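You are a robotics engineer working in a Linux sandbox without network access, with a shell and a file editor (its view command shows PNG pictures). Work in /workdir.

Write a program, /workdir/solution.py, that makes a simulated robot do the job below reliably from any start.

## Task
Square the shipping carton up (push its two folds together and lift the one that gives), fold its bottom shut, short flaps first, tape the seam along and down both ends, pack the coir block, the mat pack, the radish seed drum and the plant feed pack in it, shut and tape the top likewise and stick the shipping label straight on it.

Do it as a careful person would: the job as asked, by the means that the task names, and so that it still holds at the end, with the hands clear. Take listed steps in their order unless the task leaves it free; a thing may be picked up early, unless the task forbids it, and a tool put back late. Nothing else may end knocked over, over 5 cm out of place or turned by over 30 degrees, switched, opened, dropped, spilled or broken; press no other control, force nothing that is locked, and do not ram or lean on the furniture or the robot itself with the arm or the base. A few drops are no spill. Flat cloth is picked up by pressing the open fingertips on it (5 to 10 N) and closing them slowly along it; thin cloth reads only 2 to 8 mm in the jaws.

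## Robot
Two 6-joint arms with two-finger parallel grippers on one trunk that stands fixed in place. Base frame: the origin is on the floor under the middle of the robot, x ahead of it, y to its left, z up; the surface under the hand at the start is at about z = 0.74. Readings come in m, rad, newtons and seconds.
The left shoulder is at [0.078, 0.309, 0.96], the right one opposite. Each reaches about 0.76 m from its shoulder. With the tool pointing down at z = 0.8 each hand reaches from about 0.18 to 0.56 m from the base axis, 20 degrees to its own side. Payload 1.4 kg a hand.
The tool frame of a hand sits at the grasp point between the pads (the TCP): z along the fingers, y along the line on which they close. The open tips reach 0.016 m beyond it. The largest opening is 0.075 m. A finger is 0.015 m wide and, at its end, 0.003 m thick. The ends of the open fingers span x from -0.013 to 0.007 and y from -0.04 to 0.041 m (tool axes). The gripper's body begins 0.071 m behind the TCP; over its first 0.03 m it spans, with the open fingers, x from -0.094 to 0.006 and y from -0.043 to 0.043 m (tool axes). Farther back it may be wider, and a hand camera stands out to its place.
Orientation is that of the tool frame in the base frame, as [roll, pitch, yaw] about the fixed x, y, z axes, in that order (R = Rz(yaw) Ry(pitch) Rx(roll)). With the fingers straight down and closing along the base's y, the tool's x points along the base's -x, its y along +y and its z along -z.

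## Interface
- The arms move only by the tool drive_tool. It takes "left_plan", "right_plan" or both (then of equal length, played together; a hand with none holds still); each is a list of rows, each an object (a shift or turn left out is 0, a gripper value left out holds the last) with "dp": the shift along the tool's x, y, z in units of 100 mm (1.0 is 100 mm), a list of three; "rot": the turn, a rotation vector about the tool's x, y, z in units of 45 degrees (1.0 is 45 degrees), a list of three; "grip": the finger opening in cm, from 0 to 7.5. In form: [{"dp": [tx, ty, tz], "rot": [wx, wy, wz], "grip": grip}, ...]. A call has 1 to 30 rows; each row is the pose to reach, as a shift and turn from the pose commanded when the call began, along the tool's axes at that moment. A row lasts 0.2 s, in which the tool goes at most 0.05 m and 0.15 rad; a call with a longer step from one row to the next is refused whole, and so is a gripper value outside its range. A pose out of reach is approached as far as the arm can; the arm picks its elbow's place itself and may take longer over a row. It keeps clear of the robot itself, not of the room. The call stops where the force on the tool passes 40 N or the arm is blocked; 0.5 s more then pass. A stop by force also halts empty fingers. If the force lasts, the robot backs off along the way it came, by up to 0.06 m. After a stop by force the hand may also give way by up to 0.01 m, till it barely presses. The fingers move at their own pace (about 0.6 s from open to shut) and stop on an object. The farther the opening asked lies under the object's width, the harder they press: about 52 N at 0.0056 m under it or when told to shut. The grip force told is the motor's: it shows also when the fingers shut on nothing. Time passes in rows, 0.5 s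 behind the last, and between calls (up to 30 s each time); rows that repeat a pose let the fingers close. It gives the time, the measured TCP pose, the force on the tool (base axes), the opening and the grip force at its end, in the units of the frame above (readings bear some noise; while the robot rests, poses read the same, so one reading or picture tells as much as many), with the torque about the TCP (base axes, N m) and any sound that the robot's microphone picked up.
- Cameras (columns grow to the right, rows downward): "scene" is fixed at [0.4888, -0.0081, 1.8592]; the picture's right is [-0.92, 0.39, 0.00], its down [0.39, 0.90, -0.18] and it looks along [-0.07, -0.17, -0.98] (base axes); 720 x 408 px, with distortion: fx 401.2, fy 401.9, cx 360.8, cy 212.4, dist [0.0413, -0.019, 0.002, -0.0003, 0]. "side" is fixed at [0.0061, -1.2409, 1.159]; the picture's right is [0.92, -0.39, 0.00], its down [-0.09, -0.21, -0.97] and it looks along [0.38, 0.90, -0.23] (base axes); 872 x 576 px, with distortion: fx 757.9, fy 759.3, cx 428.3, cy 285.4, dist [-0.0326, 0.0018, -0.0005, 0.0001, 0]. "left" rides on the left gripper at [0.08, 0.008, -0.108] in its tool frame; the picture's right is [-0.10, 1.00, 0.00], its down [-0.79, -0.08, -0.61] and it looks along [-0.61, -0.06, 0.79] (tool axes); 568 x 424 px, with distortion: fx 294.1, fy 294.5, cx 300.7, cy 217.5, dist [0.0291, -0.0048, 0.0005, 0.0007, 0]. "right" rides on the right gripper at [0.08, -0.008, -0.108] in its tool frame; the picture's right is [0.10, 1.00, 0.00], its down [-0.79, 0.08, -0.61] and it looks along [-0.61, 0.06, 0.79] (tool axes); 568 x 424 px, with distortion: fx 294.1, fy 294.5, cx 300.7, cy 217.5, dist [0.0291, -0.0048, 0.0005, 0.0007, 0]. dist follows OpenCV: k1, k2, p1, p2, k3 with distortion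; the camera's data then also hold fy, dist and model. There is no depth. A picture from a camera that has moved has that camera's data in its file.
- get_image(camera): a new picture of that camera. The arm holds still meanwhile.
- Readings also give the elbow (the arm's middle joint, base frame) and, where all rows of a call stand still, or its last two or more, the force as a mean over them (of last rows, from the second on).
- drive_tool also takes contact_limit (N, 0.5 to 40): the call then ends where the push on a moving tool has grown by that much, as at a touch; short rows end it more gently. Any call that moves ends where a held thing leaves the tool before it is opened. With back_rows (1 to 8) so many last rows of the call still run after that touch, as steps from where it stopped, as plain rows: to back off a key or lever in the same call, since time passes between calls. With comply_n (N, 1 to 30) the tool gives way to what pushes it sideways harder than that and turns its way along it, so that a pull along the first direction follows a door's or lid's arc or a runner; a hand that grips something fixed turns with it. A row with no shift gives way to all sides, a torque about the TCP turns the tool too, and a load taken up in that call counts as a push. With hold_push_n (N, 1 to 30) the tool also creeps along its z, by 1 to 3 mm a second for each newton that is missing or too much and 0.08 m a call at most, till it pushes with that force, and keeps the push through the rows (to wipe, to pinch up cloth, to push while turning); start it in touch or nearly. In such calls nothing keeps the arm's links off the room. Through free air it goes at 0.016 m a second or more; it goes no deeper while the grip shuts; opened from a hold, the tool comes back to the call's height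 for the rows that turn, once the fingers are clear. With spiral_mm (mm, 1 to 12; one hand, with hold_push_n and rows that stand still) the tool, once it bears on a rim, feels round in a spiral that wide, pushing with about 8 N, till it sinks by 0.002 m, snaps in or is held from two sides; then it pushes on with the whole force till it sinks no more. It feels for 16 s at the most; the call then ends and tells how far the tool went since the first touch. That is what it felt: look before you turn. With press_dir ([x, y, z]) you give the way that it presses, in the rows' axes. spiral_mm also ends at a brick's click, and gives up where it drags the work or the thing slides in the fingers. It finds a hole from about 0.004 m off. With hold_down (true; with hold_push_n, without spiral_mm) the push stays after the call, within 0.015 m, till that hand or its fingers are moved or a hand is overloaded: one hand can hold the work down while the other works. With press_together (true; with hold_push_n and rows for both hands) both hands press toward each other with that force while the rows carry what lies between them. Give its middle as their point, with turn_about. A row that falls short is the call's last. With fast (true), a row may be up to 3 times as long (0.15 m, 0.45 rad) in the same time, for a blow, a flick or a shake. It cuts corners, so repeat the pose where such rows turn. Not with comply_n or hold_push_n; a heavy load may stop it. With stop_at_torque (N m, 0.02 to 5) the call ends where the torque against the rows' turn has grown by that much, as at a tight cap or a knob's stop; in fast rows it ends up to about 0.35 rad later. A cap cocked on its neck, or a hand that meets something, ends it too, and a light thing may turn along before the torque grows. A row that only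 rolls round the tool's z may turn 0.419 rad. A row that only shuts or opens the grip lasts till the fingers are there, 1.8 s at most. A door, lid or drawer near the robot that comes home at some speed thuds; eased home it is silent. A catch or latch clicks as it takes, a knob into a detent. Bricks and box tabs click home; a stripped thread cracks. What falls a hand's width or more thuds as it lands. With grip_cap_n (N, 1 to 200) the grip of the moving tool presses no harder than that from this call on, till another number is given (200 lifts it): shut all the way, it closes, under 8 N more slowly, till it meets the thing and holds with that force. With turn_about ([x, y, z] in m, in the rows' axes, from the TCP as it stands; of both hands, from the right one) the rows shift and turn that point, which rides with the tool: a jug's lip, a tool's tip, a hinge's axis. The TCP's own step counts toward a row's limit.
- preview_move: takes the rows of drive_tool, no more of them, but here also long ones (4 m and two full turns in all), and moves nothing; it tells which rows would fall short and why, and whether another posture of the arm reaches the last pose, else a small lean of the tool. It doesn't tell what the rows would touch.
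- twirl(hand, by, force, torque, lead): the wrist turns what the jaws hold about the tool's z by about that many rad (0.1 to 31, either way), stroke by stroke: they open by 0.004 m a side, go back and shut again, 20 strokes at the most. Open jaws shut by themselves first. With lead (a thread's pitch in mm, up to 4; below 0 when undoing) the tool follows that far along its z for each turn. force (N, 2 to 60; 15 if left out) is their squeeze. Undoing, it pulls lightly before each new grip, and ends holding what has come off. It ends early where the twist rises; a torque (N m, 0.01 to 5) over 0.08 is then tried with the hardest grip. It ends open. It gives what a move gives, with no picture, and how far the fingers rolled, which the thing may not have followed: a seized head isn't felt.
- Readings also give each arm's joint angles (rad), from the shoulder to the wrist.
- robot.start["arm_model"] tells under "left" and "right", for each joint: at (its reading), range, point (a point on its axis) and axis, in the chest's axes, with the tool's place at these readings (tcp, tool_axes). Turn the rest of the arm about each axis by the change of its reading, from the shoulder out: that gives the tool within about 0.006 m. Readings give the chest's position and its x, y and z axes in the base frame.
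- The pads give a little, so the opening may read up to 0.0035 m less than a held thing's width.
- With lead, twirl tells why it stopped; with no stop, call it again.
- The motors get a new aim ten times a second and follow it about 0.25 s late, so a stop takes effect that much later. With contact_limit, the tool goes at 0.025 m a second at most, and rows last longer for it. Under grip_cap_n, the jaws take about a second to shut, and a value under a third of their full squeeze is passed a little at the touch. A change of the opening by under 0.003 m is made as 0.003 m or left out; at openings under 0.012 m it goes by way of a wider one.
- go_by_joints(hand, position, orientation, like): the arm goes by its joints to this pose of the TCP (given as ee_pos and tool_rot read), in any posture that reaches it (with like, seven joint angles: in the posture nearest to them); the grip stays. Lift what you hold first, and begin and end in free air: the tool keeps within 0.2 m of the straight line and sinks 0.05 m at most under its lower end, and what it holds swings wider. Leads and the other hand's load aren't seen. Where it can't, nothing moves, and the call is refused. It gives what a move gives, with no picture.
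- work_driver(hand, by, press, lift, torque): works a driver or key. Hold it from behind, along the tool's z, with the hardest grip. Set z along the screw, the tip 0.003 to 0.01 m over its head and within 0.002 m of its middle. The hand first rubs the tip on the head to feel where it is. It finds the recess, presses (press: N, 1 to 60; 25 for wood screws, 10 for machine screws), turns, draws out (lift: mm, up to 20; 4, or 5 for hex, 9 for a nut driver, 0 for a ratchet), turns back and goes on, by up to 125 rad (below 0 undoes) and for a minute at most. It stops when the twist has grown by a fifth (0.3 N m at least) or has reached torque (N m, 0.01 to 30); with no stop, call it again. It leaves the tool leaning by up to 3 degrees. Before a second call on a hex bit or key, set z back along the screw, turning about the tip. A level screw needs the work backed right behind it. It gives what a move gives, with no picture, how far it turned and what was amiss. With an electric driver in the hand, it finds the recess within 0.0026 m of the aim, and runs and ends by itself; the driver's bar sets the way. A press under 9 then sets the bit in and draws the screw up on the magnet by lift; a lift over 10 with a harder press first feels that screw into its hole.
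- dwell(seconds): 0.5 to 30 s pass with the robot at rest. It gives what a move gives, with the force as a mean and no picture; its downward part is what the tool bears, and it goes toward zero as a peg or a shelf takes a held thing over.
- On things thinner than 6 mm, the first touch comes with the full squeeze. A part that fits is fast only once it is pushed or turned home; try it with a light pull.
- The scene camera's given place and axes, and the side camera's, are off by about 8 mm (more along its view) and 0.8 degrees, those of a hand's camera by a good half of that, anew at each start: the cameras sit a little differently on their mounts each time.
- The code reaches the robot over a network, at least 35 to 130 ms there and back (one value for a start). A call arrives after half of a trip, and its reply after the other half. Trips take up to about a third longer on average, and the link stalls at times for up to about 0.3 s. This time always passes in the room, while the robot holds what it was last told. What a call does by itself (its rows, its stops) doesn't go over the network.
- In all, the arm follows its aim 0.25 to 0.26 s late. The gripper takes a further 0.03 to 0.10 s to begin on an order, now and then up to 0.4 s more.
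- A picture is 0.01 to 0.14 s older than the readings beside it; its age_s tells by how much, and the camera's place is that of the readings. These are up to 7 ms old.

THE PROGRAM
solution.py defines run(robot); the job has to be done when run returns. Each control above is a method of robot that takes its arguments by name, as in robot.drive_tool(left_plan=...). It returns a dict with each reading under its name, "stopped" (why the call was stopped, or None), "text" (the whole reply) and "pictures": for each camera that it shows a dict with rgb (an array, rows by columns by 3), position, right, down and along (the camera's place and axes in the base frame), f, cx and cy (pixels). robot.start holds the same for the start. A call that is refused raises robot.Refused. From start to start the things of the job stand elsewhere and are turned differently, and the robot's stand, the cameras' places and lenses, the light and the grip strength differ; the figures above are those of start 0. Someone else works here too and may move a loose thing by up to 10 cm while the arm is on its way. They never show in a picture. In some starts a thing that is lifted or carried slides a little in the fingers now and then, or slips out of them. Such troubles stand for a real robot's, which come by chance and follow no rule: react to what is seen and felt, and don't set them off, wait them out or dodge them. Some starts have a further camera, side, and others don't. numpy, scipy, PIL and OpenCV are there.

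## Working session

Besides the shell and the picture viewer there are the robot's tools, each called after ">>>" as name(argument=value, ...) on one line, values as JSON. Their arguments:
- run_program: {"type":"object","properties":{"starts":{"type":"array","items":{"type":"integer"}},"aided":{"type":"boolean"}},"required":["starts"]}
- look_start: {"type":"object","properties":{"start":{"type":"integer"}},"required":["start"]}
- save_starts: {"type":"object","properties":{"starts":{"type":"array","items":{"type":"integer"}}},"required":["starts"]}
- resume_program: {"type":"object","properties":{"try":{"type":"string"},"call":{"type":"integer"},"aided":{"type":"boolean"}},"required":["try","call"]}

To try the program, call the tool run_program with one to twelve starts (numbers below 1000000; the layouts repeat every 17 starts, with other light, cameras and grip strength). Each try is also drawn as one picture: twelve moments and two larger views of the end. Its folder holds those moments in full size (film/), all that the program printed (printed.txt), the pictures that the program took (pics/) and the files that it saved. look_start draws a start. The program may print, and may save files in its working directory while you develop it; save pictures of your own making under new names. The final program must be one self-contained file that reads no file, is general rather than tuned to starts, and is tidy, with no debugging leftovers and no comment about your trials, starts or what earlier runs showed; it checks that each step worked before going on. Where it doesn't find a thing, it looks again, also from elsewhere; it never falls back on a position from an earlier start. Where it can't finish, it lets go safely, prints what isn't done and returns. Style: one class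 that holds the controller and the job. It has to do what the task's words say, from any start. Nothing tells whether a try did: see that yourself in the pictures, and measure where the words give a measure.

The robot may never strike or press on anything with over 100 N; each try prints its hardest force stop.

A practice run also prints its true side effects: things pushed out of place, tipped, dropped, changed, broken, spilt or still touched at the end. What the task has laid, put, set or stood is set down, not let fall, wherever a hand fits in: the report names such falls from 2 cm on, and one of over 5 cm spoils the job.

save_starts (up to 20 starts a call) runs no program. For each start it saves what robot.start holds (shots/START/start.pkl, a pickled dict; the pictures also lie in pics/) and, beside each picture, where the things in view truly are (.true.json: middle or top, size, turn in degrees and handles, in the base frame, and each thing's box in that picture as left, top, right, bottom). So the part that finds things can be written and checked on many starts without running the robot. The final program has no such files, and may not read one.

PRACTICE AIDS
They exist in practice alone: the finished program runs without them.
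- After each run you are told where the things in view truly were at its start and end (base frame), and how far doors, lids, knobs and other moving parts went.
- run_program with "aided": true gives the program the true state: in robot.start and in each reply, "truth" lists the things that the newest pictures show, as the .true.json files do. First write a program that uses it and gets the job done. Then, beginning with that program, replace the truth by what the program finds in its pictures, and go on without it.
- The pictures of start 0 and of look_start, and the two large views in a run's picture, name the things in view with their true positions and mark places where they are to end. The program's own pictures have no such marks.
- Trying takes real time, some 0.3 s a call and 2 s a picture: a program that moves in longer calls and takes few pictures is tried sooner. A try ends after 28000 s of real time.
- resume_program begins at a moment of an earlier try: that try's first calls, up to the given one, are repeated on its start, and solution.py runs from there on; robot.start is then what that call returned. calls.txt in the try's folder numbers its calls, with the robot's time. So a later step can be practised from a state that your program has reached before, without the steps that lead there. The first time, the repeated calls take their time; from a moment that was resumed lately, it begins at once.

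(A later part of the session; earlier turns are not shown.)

```bash
cd /workdir && cat src/80_job.py
```

```text
    # ------------------------------------------------------------ the job

    def lay_out(self, goal):
        """Slides the flat carton to where both hands can square it."""
        if goal is not self.things["carton"]:
            self.slide("carton", goal, {hand: vec(0, 0.1 * side, 0.007) for hand, side in SIDE.items()})

    def squaring_steps(self, goal):
        self.lay_out(goal)
        self.square_up()
        self.carry_carton(-1, self.work.spot, -90)

    def closing_steps(self, work):
        self.note("carton", Record(kind="carton", angle=88, flaps={}, p=vec(*work.spot, self.table_z + HEIGHT / 2 + FLAP), R=rot(Z, -90) @ rot(X, -90)))
        for end in (-1, 1):
            self.fold_flaps()
            self.carry_carton(end, work.spot, work.yaw)
            self.fold_flaps()
            self.stow("right")
            self.bear_gun(WORKING_GRASP)
            self.hold_flaps()
            self.tape_seam()
            self.unload("right")
            if end < 0:
                self.tumble(work)
                self.tumble(work)
                self.carry_carton(1, work.spot, -90)
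        gun = self.things["gun"]
        gaps = [box_distance(gun.p + GUN_BALLS[:, :3] @ gun.R.T, box) - GUN_BALLS[:, 3] for box in solid(self.things["carton"])]
        self.rehearsal.gap = min(self.rehearsal.gap, np.min(gaps) - 0.015)

    def plan_work(self):
        """Chooses where and how turned the carton is to be closed, by going through the steps in thought."""
        choices = sorted(product((0.425, 0.41, 0.44), np.arange(-0.21, 0.1, 0.03), (0, -5, 5)),
                         key=lambda c: abs(c[0] - 0.425) + abs(c[1] + 0.025) + abs(c[2]) / 250)
        self.zones["work"] = best = cheapest(lambda work: self.rehearse(Packer.closing_steps, work),
                                             [Record(spot=vec(x, y), yaw=min(-21 + 100 * y, -22) + turn) for x, y, turn in choices], 1.5)
        self.work = best.choice
        log('   work', self.work.spot, self.work.yaw, best.cost, best.room, best.gap, best.apart, best.why)

    def plan_squaring(self):
        """Chooses where to square the carton: where it lies if that will do, else as near there as may be."""
        carton = self.things["carton"]

        def effort(goal):
            return norm(goal.p - carton.p) / 0.2 + abs(wrap(heading(goal.R[:, 0]) - heading(carton.R[:, 0]))) / 60

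        goals = [changed(carton, p=vec(x, side * y, carton.p[2]), R=rot(Z, side * yaw))
                 for x, y, yaw, side in product((0.34, 0.37, 0.4, 0.43), np.arange(0, 0.3, 0.04), (80, 90, 100, 110), (-1, 1))]
        goals = sorted((goal for goal in goals if effort(goal) > 0.2 and carton.angle < 5 and self.inside_table(goal.p) > 0.1), key=effort)[:120]
        self.zones["squaring"] = best = cheapest(lambda goal: self.rehearse(Packer.squaring_steps, goal, effort(goal) / 2), [carton] + goals,
                                                 1 + 1.5 * self.tries["sliding the flat carton"])
        log('   squaring', best.choice.p, heading(best.choice.R[:, 0]), effort(best.choice), best.cost, best.room, best.gap, best.apart, best.why)
        return best.choice

    def tape(self):
        """Presses the long flaps down and tapes the seam."""
        self.take_gun(WORKING_GRASP)
        self.hold_flaps()
        if self.tape_seam():
            self.taped.add(self.lid().end)
        self.stow("left", outward=20)
        self.put_down("right", self.arms["right"].load.thing)

    def next_step(self):
        """What has to be done now, going by what was last seen: its name, the method and its arguments."""
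        carton, gun, end = self.things["carton"], self.things["gun"], 1 if self.taped else -1
        part = "top" if end > 0 else "bottom"

        def folded(walls):
            return min(carton.flaps.get((wall, end), 0) for wall in walls) > 35

        if len(self.taped) < 2:
            self.zones.pop("squaring", None)
            unsquared = abs(carton.R[2, 2]) > 0.5 and carton.angle < 68
            goal = self.plan_squaring() if unsquared else carton
            parking = self.plan_parking()
            for name in self.in_the_way():
                return f"moving the {name} aside", self.relocate, name
            if parking is not gun:
                return "laying the tape gun ready", self.shift_gun, parking
            if goal is not carton:
                return "sliding the flat carton", self.lay_out, goal
            if unsquared:
                return "squaring the carton", self.square_up, (24, 27, 22, 30, 25, 25)[self.tries["squaring the carton"]]
            if end * carton.R[2, 1] < 0.5 and abs(carton.R[2, 2]) < 0.5:
                return "turning the carton over", self.tumble, self.work
            yaw = self.work.yaw if folded(SHORT) else -90
            astray = norm(carton.p[:2] - self.work.spot) / 0.012 + abs(wrap(heading(carton.R[:, 0]) - yaw, 180)) / 6
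            if folded(LONG) and astray > 4:
                return "setting the carton straight", self.tumble, self.work, 0
            if end * carton.R[2, 1] < 0.5 or astray > (2.5 if folded(SHORT) and not folded(LONG) else 4):
                return f"standing the carton {part} up at {yaw:.0f} degrees", self.carry_carton, end, self.work.spot, yaw
            for name in SLOTS:
                if end > 0 and name in self.things:
                    self.zones.clear()
                    return f"packing the {name}", self.pack, name
            if not folded(LONG):
                return f"folding the {part}'s {'long' if folded(SHORT) else 'short'} flaps", self.fold_flaps
            return f"taping the {part}", self.tape
        if norm(gun.p - self.gun_home.p) > 0.02 or gun.R[:, 0] @ self.gun_home.R[:, 0] < cos(8):
            return "putting the tape gun back", self.shift_gun, self.gun_home
        if not self.labelled:
            return "sticking the label on", self.stick_label
        return None

    def recover(self):
        """After a step has gone wrong: puts back what is still held, lets go of the carton and backs away."""
        for hand, arm in sorted(self.arms.items(), key=lambda item: not item[1].load):
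            pose = self.pose(hand)
            if arm.load and self.gap(hand) < arm.load.width - 0.012:
                self.missed = arm.load.thing.kind
                self.release(hand, changed(arm.load.thing, p=vec(*pose.p[:2], arm.load.thing.p[2])), 0.03)
            with suppress(Trouble):
                self.move(0.06, **{one: self.pose(one) for one in ([hand] if arm.load else SIDE)})
                if not arm.load:
                    self.unload(hand)
                    self.set_grip(hand, max(self.gap(hand), 0.015))
                self.move(0.06, **{hand: self.raised(hand, pose, 0.04)})
            if not arm.in_step:
                self.resync(hand)
            if arm.load:
                self.put_down(hand, arm.load.thing)
        self.stow(*sorted(SIDE, key=lambda hand: -self.aim(hand).p[2]), outward=20)

    def do_job(self):
        self.survey()
        self.mark('cal')
        self.plan_work()
        self.work_on()

    def attempt(self, task, method, *arguments):
        """Does one step; tells whether it went through without trouble."""
        try:
            method(*arguments)
            return True
        except Trouble as trouble:
            print(f"While {task}: {trouble}.")
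            log('TROUBLE', trouble, self.where(trouble))
        for _ in range(3):
            self.seed += 1
            with suppress(Trouble):
                self.recover()
                break
        return False

    def work_on(self):
        while step := self.next_step():
            task, before = step[0], self.things["carton"]
            self.tries[task] += 1
            if self.tries[task] > 5:
                raise Trouble(f"{task} does not work")
            log('>>', task)
            self.attempt(*step)
            if not any(self.attempt("looking at the carton", self.observe, before) for _ in range(3)):
                raise Trouble("the carton cannot be made out")
            if self.missed:
                self.hunt(self.missed)
                self.missed = None
            self.mark(task)
```

```bash
cd /workdir && cat src/00_geometry.py src/10_shapes.py
```

```text
"""Squares, tapes, packs and labels a shipping carton with two soft arms.

Lengths are in metres, forces in newtons, joint angles in radians and all other angles in degrees.
"""
from collections import Counter, namedtuple
from contextlib import suppress
from copy import copy, deepcopy
from itertools import product
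from types import SimpleNamespace as Record

import cv2
import numpy as np
from scipy.ndimage import gaussian_filter1d, minimum_filter1d
from scipy.sparse.csgraph import dijkstra
from scipy.spatial.transform import Rotation

# ---------------------------------------------------------------- geometry

DEG = np.pi / 180
X, Y, Z = EYE = np.eye(3)
ZERO = np.zeros(3)
DOWN = np.diag([-1.0, 1.0, -1.0])
Box = namedtuple("Box", "centre half axes")
Way = namedtuple("Way", "p R grip push", defaults=(None, ZERO))


class Trouble(Exception):
    """A step cannot be done or did not work."""


def vec(*values):
    return np.array(values, float)


def norm(v):
    return np.linalg.norm(v, axis=-1)


def unit(v):
    return np.asarray(v, float) / np.maximum(norm(v), 1e-12)[..., None]


def sin(angle):
    return np.sin(np.asarray(angle) * DEG)


def cos(angle):
    return np.cos(np.asarray(angle) * DEG)


def wrap(angle, period=360):
    return (angle + period / 2) % period - period / 2


def heading(v):
    return np.arctan2(v[..., 1], v[..., 0]) / DEG


def rot(axis, angle):
    """Rotation matrices about a unit axis, one for each angle."""
    c, s = cos(angle)[..., None, None], sin(angle)[..., None, None]
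    x, y, z = axis
    return c * EYE + s * np.array([[0, -z, y], [z, 0, -x], [-y, x, 0]]) + (1 - c) * np.outer(axis, axis)


def spin(rotvec):
    return cv2.Rodrigues(np.asarray(rotvec, float))[0]


def unspin(R):
    return Rotation.from_matrix(R).as_rotvec()


def apply(R, v):
    return (R @ np.asarray(v, float)[..., None])[..., 0]


def grid(*axes):
    """All combinations of the given values, as one flat array for each axis."""
    return [a.ravel() for a in np.meshgrid(*axes, indexing="ij")]


def placed(boxes, origin, R):
    return [Box(origin + R @ b.centre, b.half, R @ b.axes) for b in boxes]


def box_distance(points, box):
    d = np.abs((points - box.centre) @ box.axes) - box.half
    return norm(np.maximum(d, 0)) + np.minimum(d.max(-1), 0)


def ball_gap(a, b):
    """Least gap between two sets of balls, each given as rows of x, y, z, radius."""
    square = (a[..., :, None, :3] ** 2).sum(-1) + (b[..., None, :, :3] ** 2).sum(-1)
    square = square - 2 * a[..., :3] @ np.swapaxes(b[..., :3], -1, -2)
    return (np.sqrt(np.maximum(square, 0)) - a[..., :, None, 3] - b[..., None, :, 3]).min((-1, -2))


# ---------------------------------------------------------------- the arms

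SIDE = {"left": 1, "right": -1}
OTHER = {"left": "right", "right": "left"}
Q_LOW = vec(-2.583, -1.535, 0.035, -1.535, 0.035, -2.059)
Q_HIGH = vec(3.019, 2.059, 3.054, 1.535, 3.106, 2.059)
STIFFNESS = vec(80, 80, 80, 10, 10, 10)
FRICTION_LAG = vec(0.48, 1.48, 1.05, 1.3, 1.0, 0.87) * DEG
UPPER_ARM, FOREARM, WRIST, HAND = 0.264, vec(-0.06, 0, 0.245), 0.074, vec(0.044, 0, 0.166)
TIP, TIP_RADIUS = vec(-0.002, 0, 0.011), 0.005
ROBOT_BODY = [Box(vec(0.045, 0, 0.848), vec(0.12, 0.42, 0.02), EYE),
              Box(vec(-0.02, 0, 1.1), vec(0.05, 0.05, 0.6), EYE),
              Box(vec(0.065, 0.3, 0.93), vec(0.05, 0.05, 0.065), EYE),
              Box(vec(0.065, -0.3, 0.93), vec(0.05, 0.05, 0.065), EYE)]


def leaning(way, tilt, roll):
    """Tool axes with the fingers tilted from straight down toward a heading; roll is the heading of the gripper's back."""
    return rot(Z, way) @ rot(Y, -np.asarray(tilt)) @ rot(Z, roll - way) @ DOWN


def by_tip(point, R, grip=None, push=ZERO):
    return Way(point - R @ TIP, R, grip, push)


def arm_foot(hand):
    return vec(0.06, 0.3 * SIDE[hand], 0.96)


def links(q, hand):
    """Origin and axes of upper arm, forearm, wrist and tool."""
    a, side = np.moveaxis(np.asarray(q), -1, 0) / DEG, SIDE[hand]
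    turret = rot(Z, -side * a[0])
    upper = turret @ rot(Y, a[1])
    fore = upper @ rot(Y, a[2])
    wrist = fore @ rot(Y, a[3])
    tool = wrist @ rot(X, side * (90 - a[4])) @ rot(Z, -side * a[5])
    shoulder = arm_foot(hand) + 0.02 * turret[..., 0]
    elbow = shoulder + UPPER_ARM * upper[..., 2]
    knuckle = elbow + fore @ FOREARM
    return [(shoulder, upper), (elbow, fore), (knuckle, wrist), (knuckle + WRIST * wrist[..., 2] + tool @ HAND, tool)]


def forward(q, hand):
    return links(q, hand)[-1]


def inverse(p, R, hand):
    """Joint angles for tool poses, and the room left to the nearest limit (below 0: out of reach)."""
    side = SIDE[hand]
    w = p - R @ HAND - arm_foot(hand)
    azimuth = np.arctan2(w[..., 1], w[..., 0])
    local = rot(Z, -azimuth / DEG) @ R
    sway = np.arcsin(np.clip(-local[..., 1, 2], -1, 1))
    pitch = (np.arctan2(local[..., 0, 2], local[..., 2, 2]) + 0.5) % (2 * np.pi) - 0.5
    rest = rot(X, -sway / DEG) @ rot(Y, -pitch / DEG) @ local
    out = np.hypot(w[..., 0], w[..., 1]) - 0.02 - WRIST * np.sin(pitch)
    up = w[..., 2] - WRIST * np.cos(pitch)
    span, fore = np.hypot(out, up), norm(FOREARM)
    bend = np.arccos(np.clip((span ** 2 - UPPER_ARM ** 2 - fore ** 2) / (2 * UPPER_ARM * fore), -1, 1))
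    shoulder = np.arctan2(out, up) - np.arctan2(fore * np.sin(bend), UPPER_ARM + fore * np.cos(bend))
    elbow = bend + np.arctan2(-FOREARM[0], FOREARM[2])
    q = np.stack([-side * azimuth, shoulder, elbow, pitch - shoulder - elbow, np.pi / 2 - side * sway,
                  -side * np.arctan2(rest[..., 1, 0], rest[..., 0, 0])], -1)
    return q, np.minimum(np.minimum(q - Q_LOW, Q_HIGH - q).min(-1), 10 * (UPPER_ARM + fore - span))


def joint_torques(q, hand, point, force):
    """What the joints must give for a force at a point that is given in the tool's axes."""
    (shoulder, upper), (elbow, _), (knuckle, wrist), (p, tool) = links(q, hand)
    side, across, hub = SIDE[hand], upper[:, 1], knuckle + WRIST * wrist[:, 2]
    axes = np.array([-side * Z, across, across, across, -side * wrist[:, 0], -side * tool[:, 2]])
    pivots = np.array([arm_foot(hand), shoulder, elbow, knuckle, hub, hub])
    return np.cross(axes, p + tool @ point - pivots) @ force


def reading_shift(q, hand, error):
    """The part of the readings' error that is a plain shift; it fades as the arm stretches."""
    out = error[6] * np.cos(q[..., 0]) - SIDE[hand] * error[7] * np.sin(q[..., 0])
    kept = np.clip(0.028 * (q[..., 2] - 0.38 - 7 * out + error[12]) / (np.abs(out) + 1e-6), 0, 1)
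    return error[6:9] * (1 - (1 - kept[..., None]) * (X + Y))


def true_forward(q, hand, error):
    """Tool pose of an arm whose readings are off by error: joint zeros (6), shift (3), turn (3) and its fading."""
    p, R = forward(q + error[:6], hand)
    tilt, foot = spin(error[9:12]), arm_foot(hand)
    return foot + reading_shift(q, hand, error) + (p - foot) @ tilt.T, tilt @ R


def true_inverse(p, R, hand, error):
    tilt, foot, shift = spin(error[9:12]), arm_foot(hand), error[6:9]
    for _ in range(6):
        q, room = inverse(foot + (p - foot - shift) @ tilt, tilt.T @ R, hand)
        q, before = q - error[:6], shift
        shift = reading_shift(q, hand, error)
        if np.abs(shift - before).max() < 2e-4:
            break
    return q, np.minimum(room, np.minimum(q - Q_LOW, Q_HIGH - q).min(-1))


def link_balls(hand, grip):
    """Balls that fill the four links, each in its own axes; the fingers come last."""
    line, gap = np.linspace, grip / 2
    tool = [line((-0.044, 0, -0.172, 0.032), (-0.044, 0, -0.112, 0.032), 3),
            line((0.01, 0, -0.128, 0.007), (0.06, 0, -0.128, 0.007), 3), [(0.09, 0.008 * SIDE[hand], -0.124, 0.016)]]
    tool += [line((-0.08, y, -0.085, 0.016), (-0.008, y, -0.085, 0.016), 4) for y in (-0.028, 0.028)]
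    for s in (-1, 1):
        tool += [line((-0.005, s * (gap + 0.011), -0.06, 0.013), (-0.08, s * (gap + 0.011), -0.06, 0.013), 3),
                 line((-0.002, s * (gap + 0.007), -0.035, 0.009), (-0.053, s * (gap + 0.007), -0.037, 0.009), 3)]
    for s in (-1, 1):
        tool += [[(0.001, s * (gap + 0.004), -0.012, 0.006), (-0.029, s * (gap + 0.004), -0.012, 0.006),
                  (-0.002, s * (gap + 0.002), 0.011, 0.005)]]
    return [line((0, 0, 0.09, 0.042), (0, 0, 0.264, 0.046), 5),
            line((-0.06, 0, 0.02, 0.036), (-0.06, 0, 0.2, 0.032), 6),
            vec((0, -0.012, 0, 0.036), (0, 0.012, 0, 0.036), (-0.045, 0, 0.035, 0.026), (-0.068, 0, WRIST, 0.036)),
            np.vstack(tool)]


FINGER_BALLS = 6


# ---------------------------------------------------------------- the things

LENGTH, WIDTH, HEIGHT, CARD, FLAP = 0.21, 0.15, 0.101, 0.0035, 0.0765
WALLS = ("front", "right", "back", "left")
LONG, SHORT = WALLS[::2], WALLS[1::2]
GOODS = {"coir block": vec(0.085, 0.052, 0.032), "mat pack": vec(0.095, 0.05, 0.028),
         "radish seed drum": vec(0.05, 0.05, 0.044), "plant feed pack": vec(0.04, 0.04, 0.042)}
SLOTS = {"mat pack": (-0.066, -0.012), "coir block": (0.066, -0.015), "radish seed drum": (0, 0.028), "plant feed pack": (0, -0.034)}
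ROLL, ROLLER, ROLLER_RADIUS = vec(0.125, 0.026, 0), vec(0.234, -0.034, 0), 0.012
GUN_BALLS = np.vstack([np.linspace((-0.05, 0, 0, 0.018), (0.06, 0, 0, 0.018), 4), (0.19, -0.01, 0, 0.029), (0.222, -0.028, 0, 0.028),
                       [(*ROLL + 0.03 * rot(Z, angle)[:, 0], 0.029) for angle in range(0, 360, 45)]])
WORKING_GRASP = Way(0.035 * X, leaning(0, 10, 180))
TABLE, LABEL, FEEDER = vec(0.7, 1.2), vec(0.114, 0.076), vec(0.118, 0.12, 0.075)


def carton_plates(carton):
    """Walls and flaps in the carton's axes: x along the seam, y from bottom to top, z from front to back.

    Each plate has its x along the crease, its y toward the top and its z outward.
    """
    lean = WIDTH * vec(cos(carton.angle), 0, sin(carton.angle))
    corners = np.array([ZERO, LENGTH * X, LENGTH * X + lean, lean]) - (LENGTH * X + lean) / 2
    plates = {}
    for k, wall in enumerate(WALLS):
        a, b = corners[k], corners[(k + 1) % 4]
        axes = np.column_stack([unit(a - b), Y, np.cross(unit(a - b), Y)])
        middle, half = (a + b) / 2 + CARD / 2 * axes[:, 2], vec(norm(a - b) / 2, HEIGHT / 2 - 0.004 * (k % 2), CARD / 2)
        plates[wall] = Box(middle, half, axes)
        for end in (-1, 1):
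            folded = axes @ rot(X, -end * carton.flaps.get((wall, end), 0))
            plates[wall, end] = Box(middle + end * (half[1] * Y + FLAP / 2 * folded[:, 1]),
                                    vec(half[0] - 0.003, FLAP / 2, CARD / 2), folded)
    return plates


def tape_track(at):
    """The roller's way up the far wall, along the seam and down the near wall, measured from the lid's middle.

    Gives the roller's axis, the way ahead, the way into the card and the lean of the gun's handle.
    """
    end, radius = 0.0985, 0.022
    bend = radius * np.pi / 2
    R = rot(Y, np.interp(at, (-end - bend, -end, end, end + bend), (90, 0, 0, -90)))
    point = radius * R[:, 2] - np.clip(at, -end, end) * X - (0.008 + max(abs(at) - end - bend, 0)) * Z
    return point, -R[:, 0], -R[:, 2], np.interp(at, (-0.02, end + 0.02), (-5, 45))


def solid(thing):
    """Boxes that fill a thing. A carton has its origin in its middle, the gun in its handle, the rest on the table."""
    if thing.kind == "carton":
        boxes = carton_plates(thing).values()
        if thing.angle < 5:
            boxes = [Box(ZERO, vec((LENGTH + WIDTH) / 2, HEIGHT / 2 + FLAP, 0.006), EYE)]
    elif thing.kind == "gun":
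        boxes = [Box(ZERO, vec(0.061, 0.011, 0.017), EYE), Box(ROLL, vec(0.05, 0.05, 0.029), EYE),
                 Box(vec(0.2, -0.02, 0), vec(0.048, 0.018, 0.029), rot(Z, -25))]
    elif thing.kind == "leaflet":
        boxes = [Box(vec(0.095, 0, 0.132), vec(0.163, 0.21, 0.004), rot(Y, -55)),
                 Box(vec(0.12, 0, 0.04), vec(0.075, 0.21, 0.04), EYE)]
    elif thing.kind == "feeder":
        boxes = [Box(0.0375 * Z, vec(0.06, 0.06, 0.0375), EYE), Box(vec(-0.07, 0, 0.075), vec(0.014, 0.038, 0.001), EYE)]
    else:
        boxes = [Box(GOODS[thing.kind][2] / 2 * Z, GOODS[thing.kind] / 2, EYE)]
    return placed(boxes, thing.p, thing.R)


def changed(thing, **changes):
    return Record(**{**vars(thing), **changes})


def cheapest(plan, choices, enough=0):
    """The cheapest of the plans that can be made for the choices, or the first one that is cheap enough."""
    plans, fault = [], Trouble("there is no room")
    for choice in choices:
        try:
            plans.append(plan(choice))
        except Trouble as trouble:
            fault = trouble
        if plans and plans[-1].cost < enough:
            break
    if not plans:
        raise fault
    return min(plans, key=lambda made: made.cost)
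```

```bash
cd /workdir && cat src/30_control.py
```

```text
# ---------------------------------------------------------------- the robot and its job

class Packer:
    """The controller of both arms, and the job."""

    def __init__(self, robot):
        self.robot = robot
        self.reading = robot.start
        self.rehearsal = None
        self.arms = {}
        for hand in SIDE:
            self.arms[hand] = Record(
                q=self.joints(hand), command=self.read_pose(hand), in_step=True, lag=FRICTION_LAG.copy(),
                slack=np.zeros(6), bias=np.zeros(6), error=np.zeros(13), grip=robot.start[hand + "_finger_gap"],
                push=ZERO, contact=TIP, load=None, weight=0.0, weight_at=ZERO, held=np.zeros((0, 4)))
        self.table, self.table_z = None, 0.74
        self.things, self.zones = {}, {}
        self.mounts = {camera: np.zeros(6) for camera in ("left", "right", "scene")}
        self.lenses = {}
        self.first_view = [self.view(camera, robot.start["pictures"][camera]) for camera in self.mounts][-1]
        self.work = self.gun_home = self.missed = None
        self.heard, self.roller_error = "", ZERO
        self.taped, self.labelled, self.tries, self.seed = set(), False, Counter(), 0

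    # ------------------------------------------------------------ readings

    def read_pose(self, hand):
        R = Rotation.from_euler("xyz", self.reading[hand + "_tool_rot"]).as_matrix()
        return np.array(self.reading[hand + "_ee_pos"], float), R

    def joints(self, hand):
        return self.arms[hand].q if self.rehearsal else inverse(*self.read_pose(hand), hand)[0]

    def pose(self, hand):
        """Where the tool is."""
        return Way(*true_forward(self.joints(hand), hand, self.arms[hand].error))

    def aim(self, hand):
        """Where the tool was last told to be."""
        arm = self.arms[hand]
        return Way(*true_forward(arm.q, hand, arm.error), arm.grip, arm.push)

    def gap(self, hand):
        return self.arms[hand].grip if self.rehearsal else self.reading[hand + "_finger_gap"]

    # ------------------------------------------------------------ motion

    def spring_offset(self, hand, q, push):
        """How far the soft joints must be driven past q to bear the load and give the push."""
        arm = self.arms[hand]
        torque = joint_torques(q, hand, arm.weight_at, arm.weight * Z) if arm.weight else 0
        return (torque + (joint_torques(q, hand, arm.contact, push) if np.any(push) else 0)) / STIFFNESS

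    def move(self, speed=0.12, joints=False, hold=0, **ways):
        """Moves one or both hands through their ways, in straight lines or by the joints."""
        ways = {hand: way if isinstance(way, list) else [way] for hand, way in ways.items()}
        legs = max(map(len, ways.values()))
        for hand, given in ways.items():
            ways[hand] = [self.aim(hand)]
            for way in given + given[-1:] * (legs - len(given)):
                ways[hand].append(way if way.grip is not None else way._replace(grip=ways[hand][-1].grip))

        def state(hand, at):
            leg, error = min(int(at), legs - 1), self.arms[hand].error
            (a, b), part = ways[hand][leg:leg + 2], at - leg
            if joints:
                q, room = true_inverse(b.p, b.R, hand, error)
                first = true_inverse(a.p, a.R, hand, error)[0] if leg else self.arms[hand].q
                q = first + part * (q - first)
            else:
                q, room = true_inverse(a.p + part * (b.p - a.p), a.R @ spin(part * unspin(a.R.T @ b.R)), hand, error)
            if room < -0.03:
                raise Trouble(f"the {hand} hand cannot reach that far")
            return q, a.grip + part * (b.grip - a.grip), a.push + part * (b.push - a.push)

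        if self.rehearsal:
            return self.imagine({hand: [state(hand, leg + 1) for leg in range(legs)] for hand in ways})
        marks, spans = np.linspace(0, legs, 4 * legs + 1), 0.01
        for hand in ways:
            q = np.array([q + self.spring_offset(hand, q, push) / 2 for q, _, push in (state(hand, m) for m in marks)])
            p, R = forward(q, hand)
            turns = np.maximum(norm(unspin(np.swapaxes(R[:-1], 1, 2) @ R[1:])), np.abs(np.diff(q, axis=0)).max(1) / 1.5)
            spans = np.maximum(spans, np.maximum(norm(np.diff(p, axis=0)) / speed, turns / min(0.62, 0.2 + 3 * speed)))
        times = np.r_[0, np.cumsum(spans)]
        pace = np.r_[0.6, np.ones(max(0, int(np.ceil(times[-1] / 0.2 - 1.6)))), 0.7, 0.3, np.zeros(hold)]
        steps = np.interp(np.cumsum(pace) / pace.sum() * times[-1], times, marks)
        self.play({hand: [state(hand, at) for at in steps] for hand in ways})

    def play(self, states, **options):
        """Drives through rows of (joint angles, grip, push), leading each joint by its friction."""
        if self.rehearsal:
            return self.imagine(states)
        paths = {hand: [] for hand in states}
        for row in zip(*states.values()):
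            ends, cuts = {}, 1
            for hand, (q, grip, push) in zip(states, row):
                arm = self.arms[hand]
                arm.slack = np.clip(arm.slack + np.clip((q - arm.q) / (0.15 * DEG), -1.2, 1.2), -1, 1)
                arm.bias = arm.bias * np.exp(-np.abs(q - arm.q).max() / 0.3)
                lead = q + arm.slack * arm.lag + arm.bias + self.spring_offset(hand, q, push)
                p, R = forward(np.clip(lead, Q_LOW + vec(0, 0, 0.3, 0, 0, 0) + 0.01, Q_HIGH - 0.01), hand)
                p0, R0 = (paths[hand] or [arm.command])[-1][:2]
                turn = unspin(R0.T @ R)
                ends[hand] = p0, R0, p - p0, turn, None if grip == arm.grip and not options else grip
                cuts = max(cuts, int(max(norm(p - p0) / 0.049, norm(turn) / 0.146)) + 1)
                arm.q, arm.grip, arm.push = q, grip, push
            for hand, (p, R, shift, turn, grip) in ends.items():
                paths[hand] += [(p + shift * k / cuts, R @ spin(turn * k / cuts), grip) for k in range(1, cuts + 1)]
        count = max(map(len, paths.values()))
        for chunk in np.array_split(np.arange(count), -(-count // 30)):
            self.send({hand: [path[k] for k in chunk] for hand, path in paths.items()}, options)

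    def send(self, paths, options):
        plans = {}
        for hand, path in paths.items():
            p0, R0 = self.arms[hand].command
            plans[hand + "_plan"] = [
                {"dp": (R0.T @ (p - p0) * 10).tolist(), "rot": (unspin(R0.T @ R) / (45 * DEG)).tolist(),
                 **({} if grip is None else {"grip": float(np.clip(100 * grip, 0, 7.5))})} for p, R, grip in path]
        self.reading = self.robot.drive_tool(**plans, **options)
        self.heard += str(self.reading.get("heard", ""))
        fault = self.reading["stopped"] or next((key for key in self.reading if "out of reach" in key), None)
        for hand, path in paths.items():
            self.arms[hand].command = path[-1][:2]
        if not fault:
            return
        for hand, arm in self.arms.items():
            stopped = hand in paths or f"({hand} hand)" in fault
            arm.in_step = stopped and "measured one" in fault
            if stopped:
                arm.command, arm.q = self.read_pose(hand), self.joints(hand)
                arm.slack, arm.bias, arm.push = np.zeros(6), np.zeros(6), ZERO
        raise Trouble(f"a move was cut short: {fault}")

    def resync(self, hand):
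        """After a stop, makes the robot's commanded pose a known one again. Needs free air."""
        arm = self.arms[hand]
        p, R = forward(arm.q, hand)
        try:
            self.reading = self.robot.go_by_joints(hand=hand, position=p.tolist(), like=np.insert(arm.q, 2, 0).tolist(),
                                                   orientation=Rotation.from_matrix(R).as_euler("xyz").tolist())
        except self.robot.Refused:
            return
        arm.command, arm.in_step = (p, R), not self.reading["stopped"]

    def settle(self, *hands):
        """Takes out what the joints of free hands still lag behind."""
        for hand in hands:
            arm = self.arms[hand]
            miss = arm.q - self.joints(hand)
            way = np.sign(miss) * (np.abs(miss) > 0.12 * DEG)
            arm.bias = arm.bias + miss * (way * arm.slack > 0.9)
            arm.slack = np.where(way != 0, way, arm.slack)
        self.play({hand: [(self.arms[hand].q, self.arms[hand].grip, self.arms[hand].push)] * 2 for hand in hands})

    def shift(self, hand, by, speed=0.12, push=ZERO, grip=None):
        aim = self.aim(hand)
        self.move(speed, **{hand: Way(aim.p + by, aim.R, grip, push)})

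    def set_grip(self, hand, opening, force=200):
        """Opens or shuts the fingers; whether they then hold something is for the caller to check."""
        arm = self.arms[hand]
        with suppress(Trouble):
            self.play({hand: [(arm.q, opening, arm.push)]}, grip_cap_n=force)

    def wait(self, seconds):
        if not self.rehearsal:
            self.reading = self.robot.dwell(seconds=seconds)

    # ------------------------------------------------------------ planning

    def rehearse(self, steps, choice, cost=0.0):
        """Goes through steps in thought, on a table without the goods. Tells how awkward they are and what they sweep."""
        twin = copy(self)
        twin.arms, twin.things = deepcopy(self.arms), {name: thing for name, thing in self.things.items() if name not in GOODS}
        twin.rehearsal = run = Record(room=1, gap=1, apart=1, balls=[], boxes=[], carton=None, choice=choice)
        steps(twin, choice)
        balls = np.vstack(run.balls)
        lack = np.maximum(1 - vec(run.room / 0.15, run.gap / 0.015, run.apart / 0.015), 0)
        return changed(run, cost=cost + 5 * lack @ lack, balls=balls[balls[:, 2] - balls[:, 3] < self.table_z + 0.08])

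    def imagine(self, states):
        run = self.rehearsal
        for hand, rows in states.items():
            arm = self.arms[hand]
            q = np.array([row[0] for row in rows])
            arm.q, arm.grip, arm.push = rows[-1]
            balls = self.balls(hand, q)
            run.room = min(run.room, true_inverse(*true_forward(q, hand, arm.error), hand, arm.error)[1].min())
            run.gap = min(run.gap, self.clearance(hand, balls, ignore=("table", "carton", "gun", "arm")).min())
            run.balls.append(balls.reshape(-1, 4))
        run.apart = min(run.apart, ball_gap(self.balls("left"), self.balls("right")))
        self.imagine_carton()

    def imagine_carton(self):
        run, carton = self.rehearsal, self.things["carton"]
        if carton is run.carton:
            return
        run.carton, boxes = carton, solid(carton)
        points = np.vstack([lattice(box, 5) for box in boxes])
        run.gap = min(run.gap, self.inside_table(carton.p) - 0.09,
                      *[box_distance(points, box).min() for box in ROBOT_BODY + solid(self.things["feeder"]) + solid(self.things["leaflet"])])
        run.boxes += boxes

    def note(self, name, *stages):
        """Keeps track of the poses that a thing goes through."""
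        for stage in stages:
            self.things[name] = stage
            if self.rehearsal:
                self.imagine_carton()

    def zone_gap(self, points):
        """How far points are from what the steps to come will sweep."""
        gap = np.ones(points.shape[:-1])
        for zone in self.zones.values():
            for box in zone.boxes:
                gap = np.minimum(gap, box_distance(points, box))
            for ball in zone.balls:
                gap = np.minimum(gap, norm(points - ball[:3]) - ball[3])
        return gap

    def free_room(self, points, ignore):
        boxes = [box for name, thing in self.things.items() if name not in ignore for box in solid(thing)]
        return np.min([self.zone_gap(points), self.inside_table(points), *[box_distance(points, box) for box in boxes]], 0)

    def inside_table(self, points):
        return (TABLE / 2 - np.abs((points - self.table.p) @ self.table.R)[..., :2]).min(-1)

    def balls(self, hand, q=None, grip=None):
        """Balls that fill an arm and what it holds; those of the fingers and of the held thing come last."""
        arm = self.arms[hand]
        local = link_balls(hand, self.gap(hand) if grip is None else grip)
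        local[-1] = np.vstack([local[-1], arm.held])
        parts = []
        q = inverse(*true_forward(arm.q if q is None else q, hand, arm.error), hand)[0]
        for (origin, R), part in zip(links(q, hand), local):
            centres = origin[..., None, :] + part[:, :3] @ np.swapaxes(R, -1, -2)
            parts.append(np.concatenate([centres, np.broadcast_to(part[:, 3:], centres[..., :1].shape)], -1))
        return np.concatenate(parts, -2)

    def clearance(self, hand, balls, touch=(), ignore=(), extra=()):
        """Gap to the surroundings. The fingers and what they hold may meet the things named in touch."""
        centres, radii = balls[..., :3], balls[..., 3]
        blunt = balls.shape[-2] - FINGER_BALLS - len(self.arms[hand].held)
        gaps = [(box_distance(centres[..., 5:, :], box) - radii[..., 5:]).min(-1) - 0.005 for box in ROBOT_BODY]
        if "table" not in ignore:
            gaps.append((centres[..., 2] - radii - self.table_z)[..., :blunt if "table" in touch else None].min(-1) + 0.005)
        solids = [(box, name in touch) for name, thing in self.things.items() if name not in ignore
                  for box in solid(thing)] + [(box, True) for box in extra]
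        for box, touched in solids:
            some = slice(5, blunt if touched else None)
            gaps.append((box_distance(centres[..., some, :], box) - radii[..., some]).min(-1))
        if "arm" not in ignore:
            gaps.append(ball_gap(balls, self.balls(OTHER[hand])) - 0.01)
        return np.min(gaps, 0)

    def rate(self, hand, p, R, grip=0.0, cost=0.0, touch=(), ignore=(), extra=None, ample=0.03, spare=0.3):
        """Costs of candidate runs of tool poses (candidates by steps); extra holds further boxes for each step."""
        p, R = np.broadcast_to(p, R.shape[:-1]), R
        q, room = true_inverse(p, R, hand, self.arms[hand].error)
        room = room.min(1) - (np.abs(np.diff(q, axis=1)).max((1, 2), initial=0) > 1.5)
        cost = cost + 4 * np.maximum(1 - room / spare, 0) ** 2
        keep = np.flatnonzero(room > 0.03)
        if not len(keep):
            raise Trouble(f"no pose of the {hand} hand reaches there")
        keep = keep[np.argsort(cost[keep])[:600]]
        balls = self.balls(hand, q[keep], grip)
        if extra is None:
            gap = self.clearance(hand, balls, touch, ignore).min(1)
        else:
            gap = np.min([self.clearance(hand, balls[:, k], touch, ignore, more) for k, more in enumerate(extra)], 0)
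        cost = cost[keep] + 6 * np.maximum(1 - gap / ample, 0) ** 2
        return [Record(index=keep[k], cost=cost[k], gap=gap[k], room=room[keep[k]], balls=balls[k],
                       ways=[Way(*pose) for pose in zip(p[keep[k]], R[keep[k]])]) for k in np.argsort(cost)[:60]]

    def easer(self, hand, ways, pitches, skews=(0,), tilts=(0,)):
        """A function that turns poses about the fingertips, as little as the arm needs to get through the given ones."""
        skew, tilt, pitch = grid(skews, tilts, pitches)
        before, after = rot(Z, skew), rot(X, tilt) @ rot(Y, pitch)
        R = before[:, None] @ np.array([way.R for way in ways]) @ after[:, None]
        k = self.rate(hand, np.array([way.p + way.R @ TIP for way in ways]) - R @ TIP, R, ways[0].grip,
                      (skew ** 2 + tilt ** 2 + pitch ** 2 / 2) / 20 ** 2, ignore=("table", "carton", "arm"), ample=0.02, spare=0.2)[0].index
        return lambda way: by_tip(way.p + way.R @ TIP, before[k] @ way.R @ after[k], way.grip, way.push)

    def route(self, hand, goal, grip):
        """Joint angles on a clear way to the goal."""
        start, random = self.arms[hand].q, np.random.default_rng(self.seed)
        ends = self.clearance(hand, self.balls(hand, np.array([start, goal]), grip))

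        def clear(q, want):
            need = np.minimum(*(gap - 0.004 + want * norm(q - end) for gap, end in zip(ends, (start, goal))))
            return self.clearance(hand, self.balls(hand, q, grip)) > np.minimum(need, want)

        def passable(a, b, want):
            return clear(np.linspace(a, b, 4 + int(np.abs(b - a).max() / 0.07)), want).all()

        for want in (0.03, 0.02, 0.008):
            if passable(start, goal, want):
                return [goal]
            vias = start + random.uniform(-0.4, 1.4, (500, 1)).clip(0, 1) * (goal - start)
            vias = vias + random.uniform(0.08, 0.6, (500, 1)) * random.normal(vec(0, -0.9, 0, 0, 0, 0), 0.8, (500, 6))
            vias = np.clip(vias, Q_LOW + vec(0.1, 0.1, 0.5, 0.1, 0.1, 0.1), Q_HIGH - 0.1)
            p, R = forward(vias, hand)
            vias = vias[(p[:, 0] > 0.05) & (np.abs(p[:, 1]) < 0.75) & (p[:, 2] < 1.35) & (norm(inverse(p, R, hand)[0] - vias) < 0.01)]
            nodes = np.vstack([start, goal, vias[clear(vias, want)][:150]])
            lengths, checked = norm((nodes[:, None] - nodes) * vec(1, 1, 1, 0.7, 0.7, 0.7)) + 0.2, set()
            for _ in range(400):
                before, path = dijkstra(lengths, indices=1, return_predecessors=True)[1], [0]
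                while path[-1] > 1 or len(path) == 1:
                    path.append(before[path[-1]])
                if path[-1] < 0:
                    break
                for a, b in sorted(set(zip(path, path[1:])) - checked, key=min):
                    if not passable(nodes[a], nodes[b], want):
                        lengths[a, b] = lengths[b, a] = np.inf
                        break
                    checked.add((a, b))
                else:
                    return list(nodes[path[1:]])
        raise Trouble(f"no clear way for the {hand} hand")

    def travel(self, **goals):
        """Brings one hand, or one after the other, through free air to a pose."""
        for hand, goal in goals.items():
            arm = self.arms[hand]
            q, room = true_inverse(goal.p, goal.R, hand, arm.error)
            if room < 0:
                raise Trouble(f"the {hand} hand cannot reach that far")
            if not arm.in_step:
                self.resync(hand)
            route = [q] if self.rehearsal else self.route(hand, q, max(self.gap(hand), goal.grip or 0))
            ways = [Way(*true_forward(via, hand, arm.error)) for via in route[:-1]] + [goal]
            self.move(0.21, joints=True, **{hand: ways})

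    def make_way(self, hand, balls):
        if ball_gap(self.balls(hand), balls).min() < 0.08:
            self.stow(hand, outward=20)

    def stow(self, *hands, outward=75):
        """Folds arms away to their sides."""
        for hand in hands:
            q = vec(-outward * DEG, -0.35, 2.0, 0.9, np.pi / 2, 0)
            if np.abs(q - self.arms[hand].q).max() > 0.05:
                self.travel(**{hand: Way(*true_forward(q, hand, self.arms[hand].error))})
```

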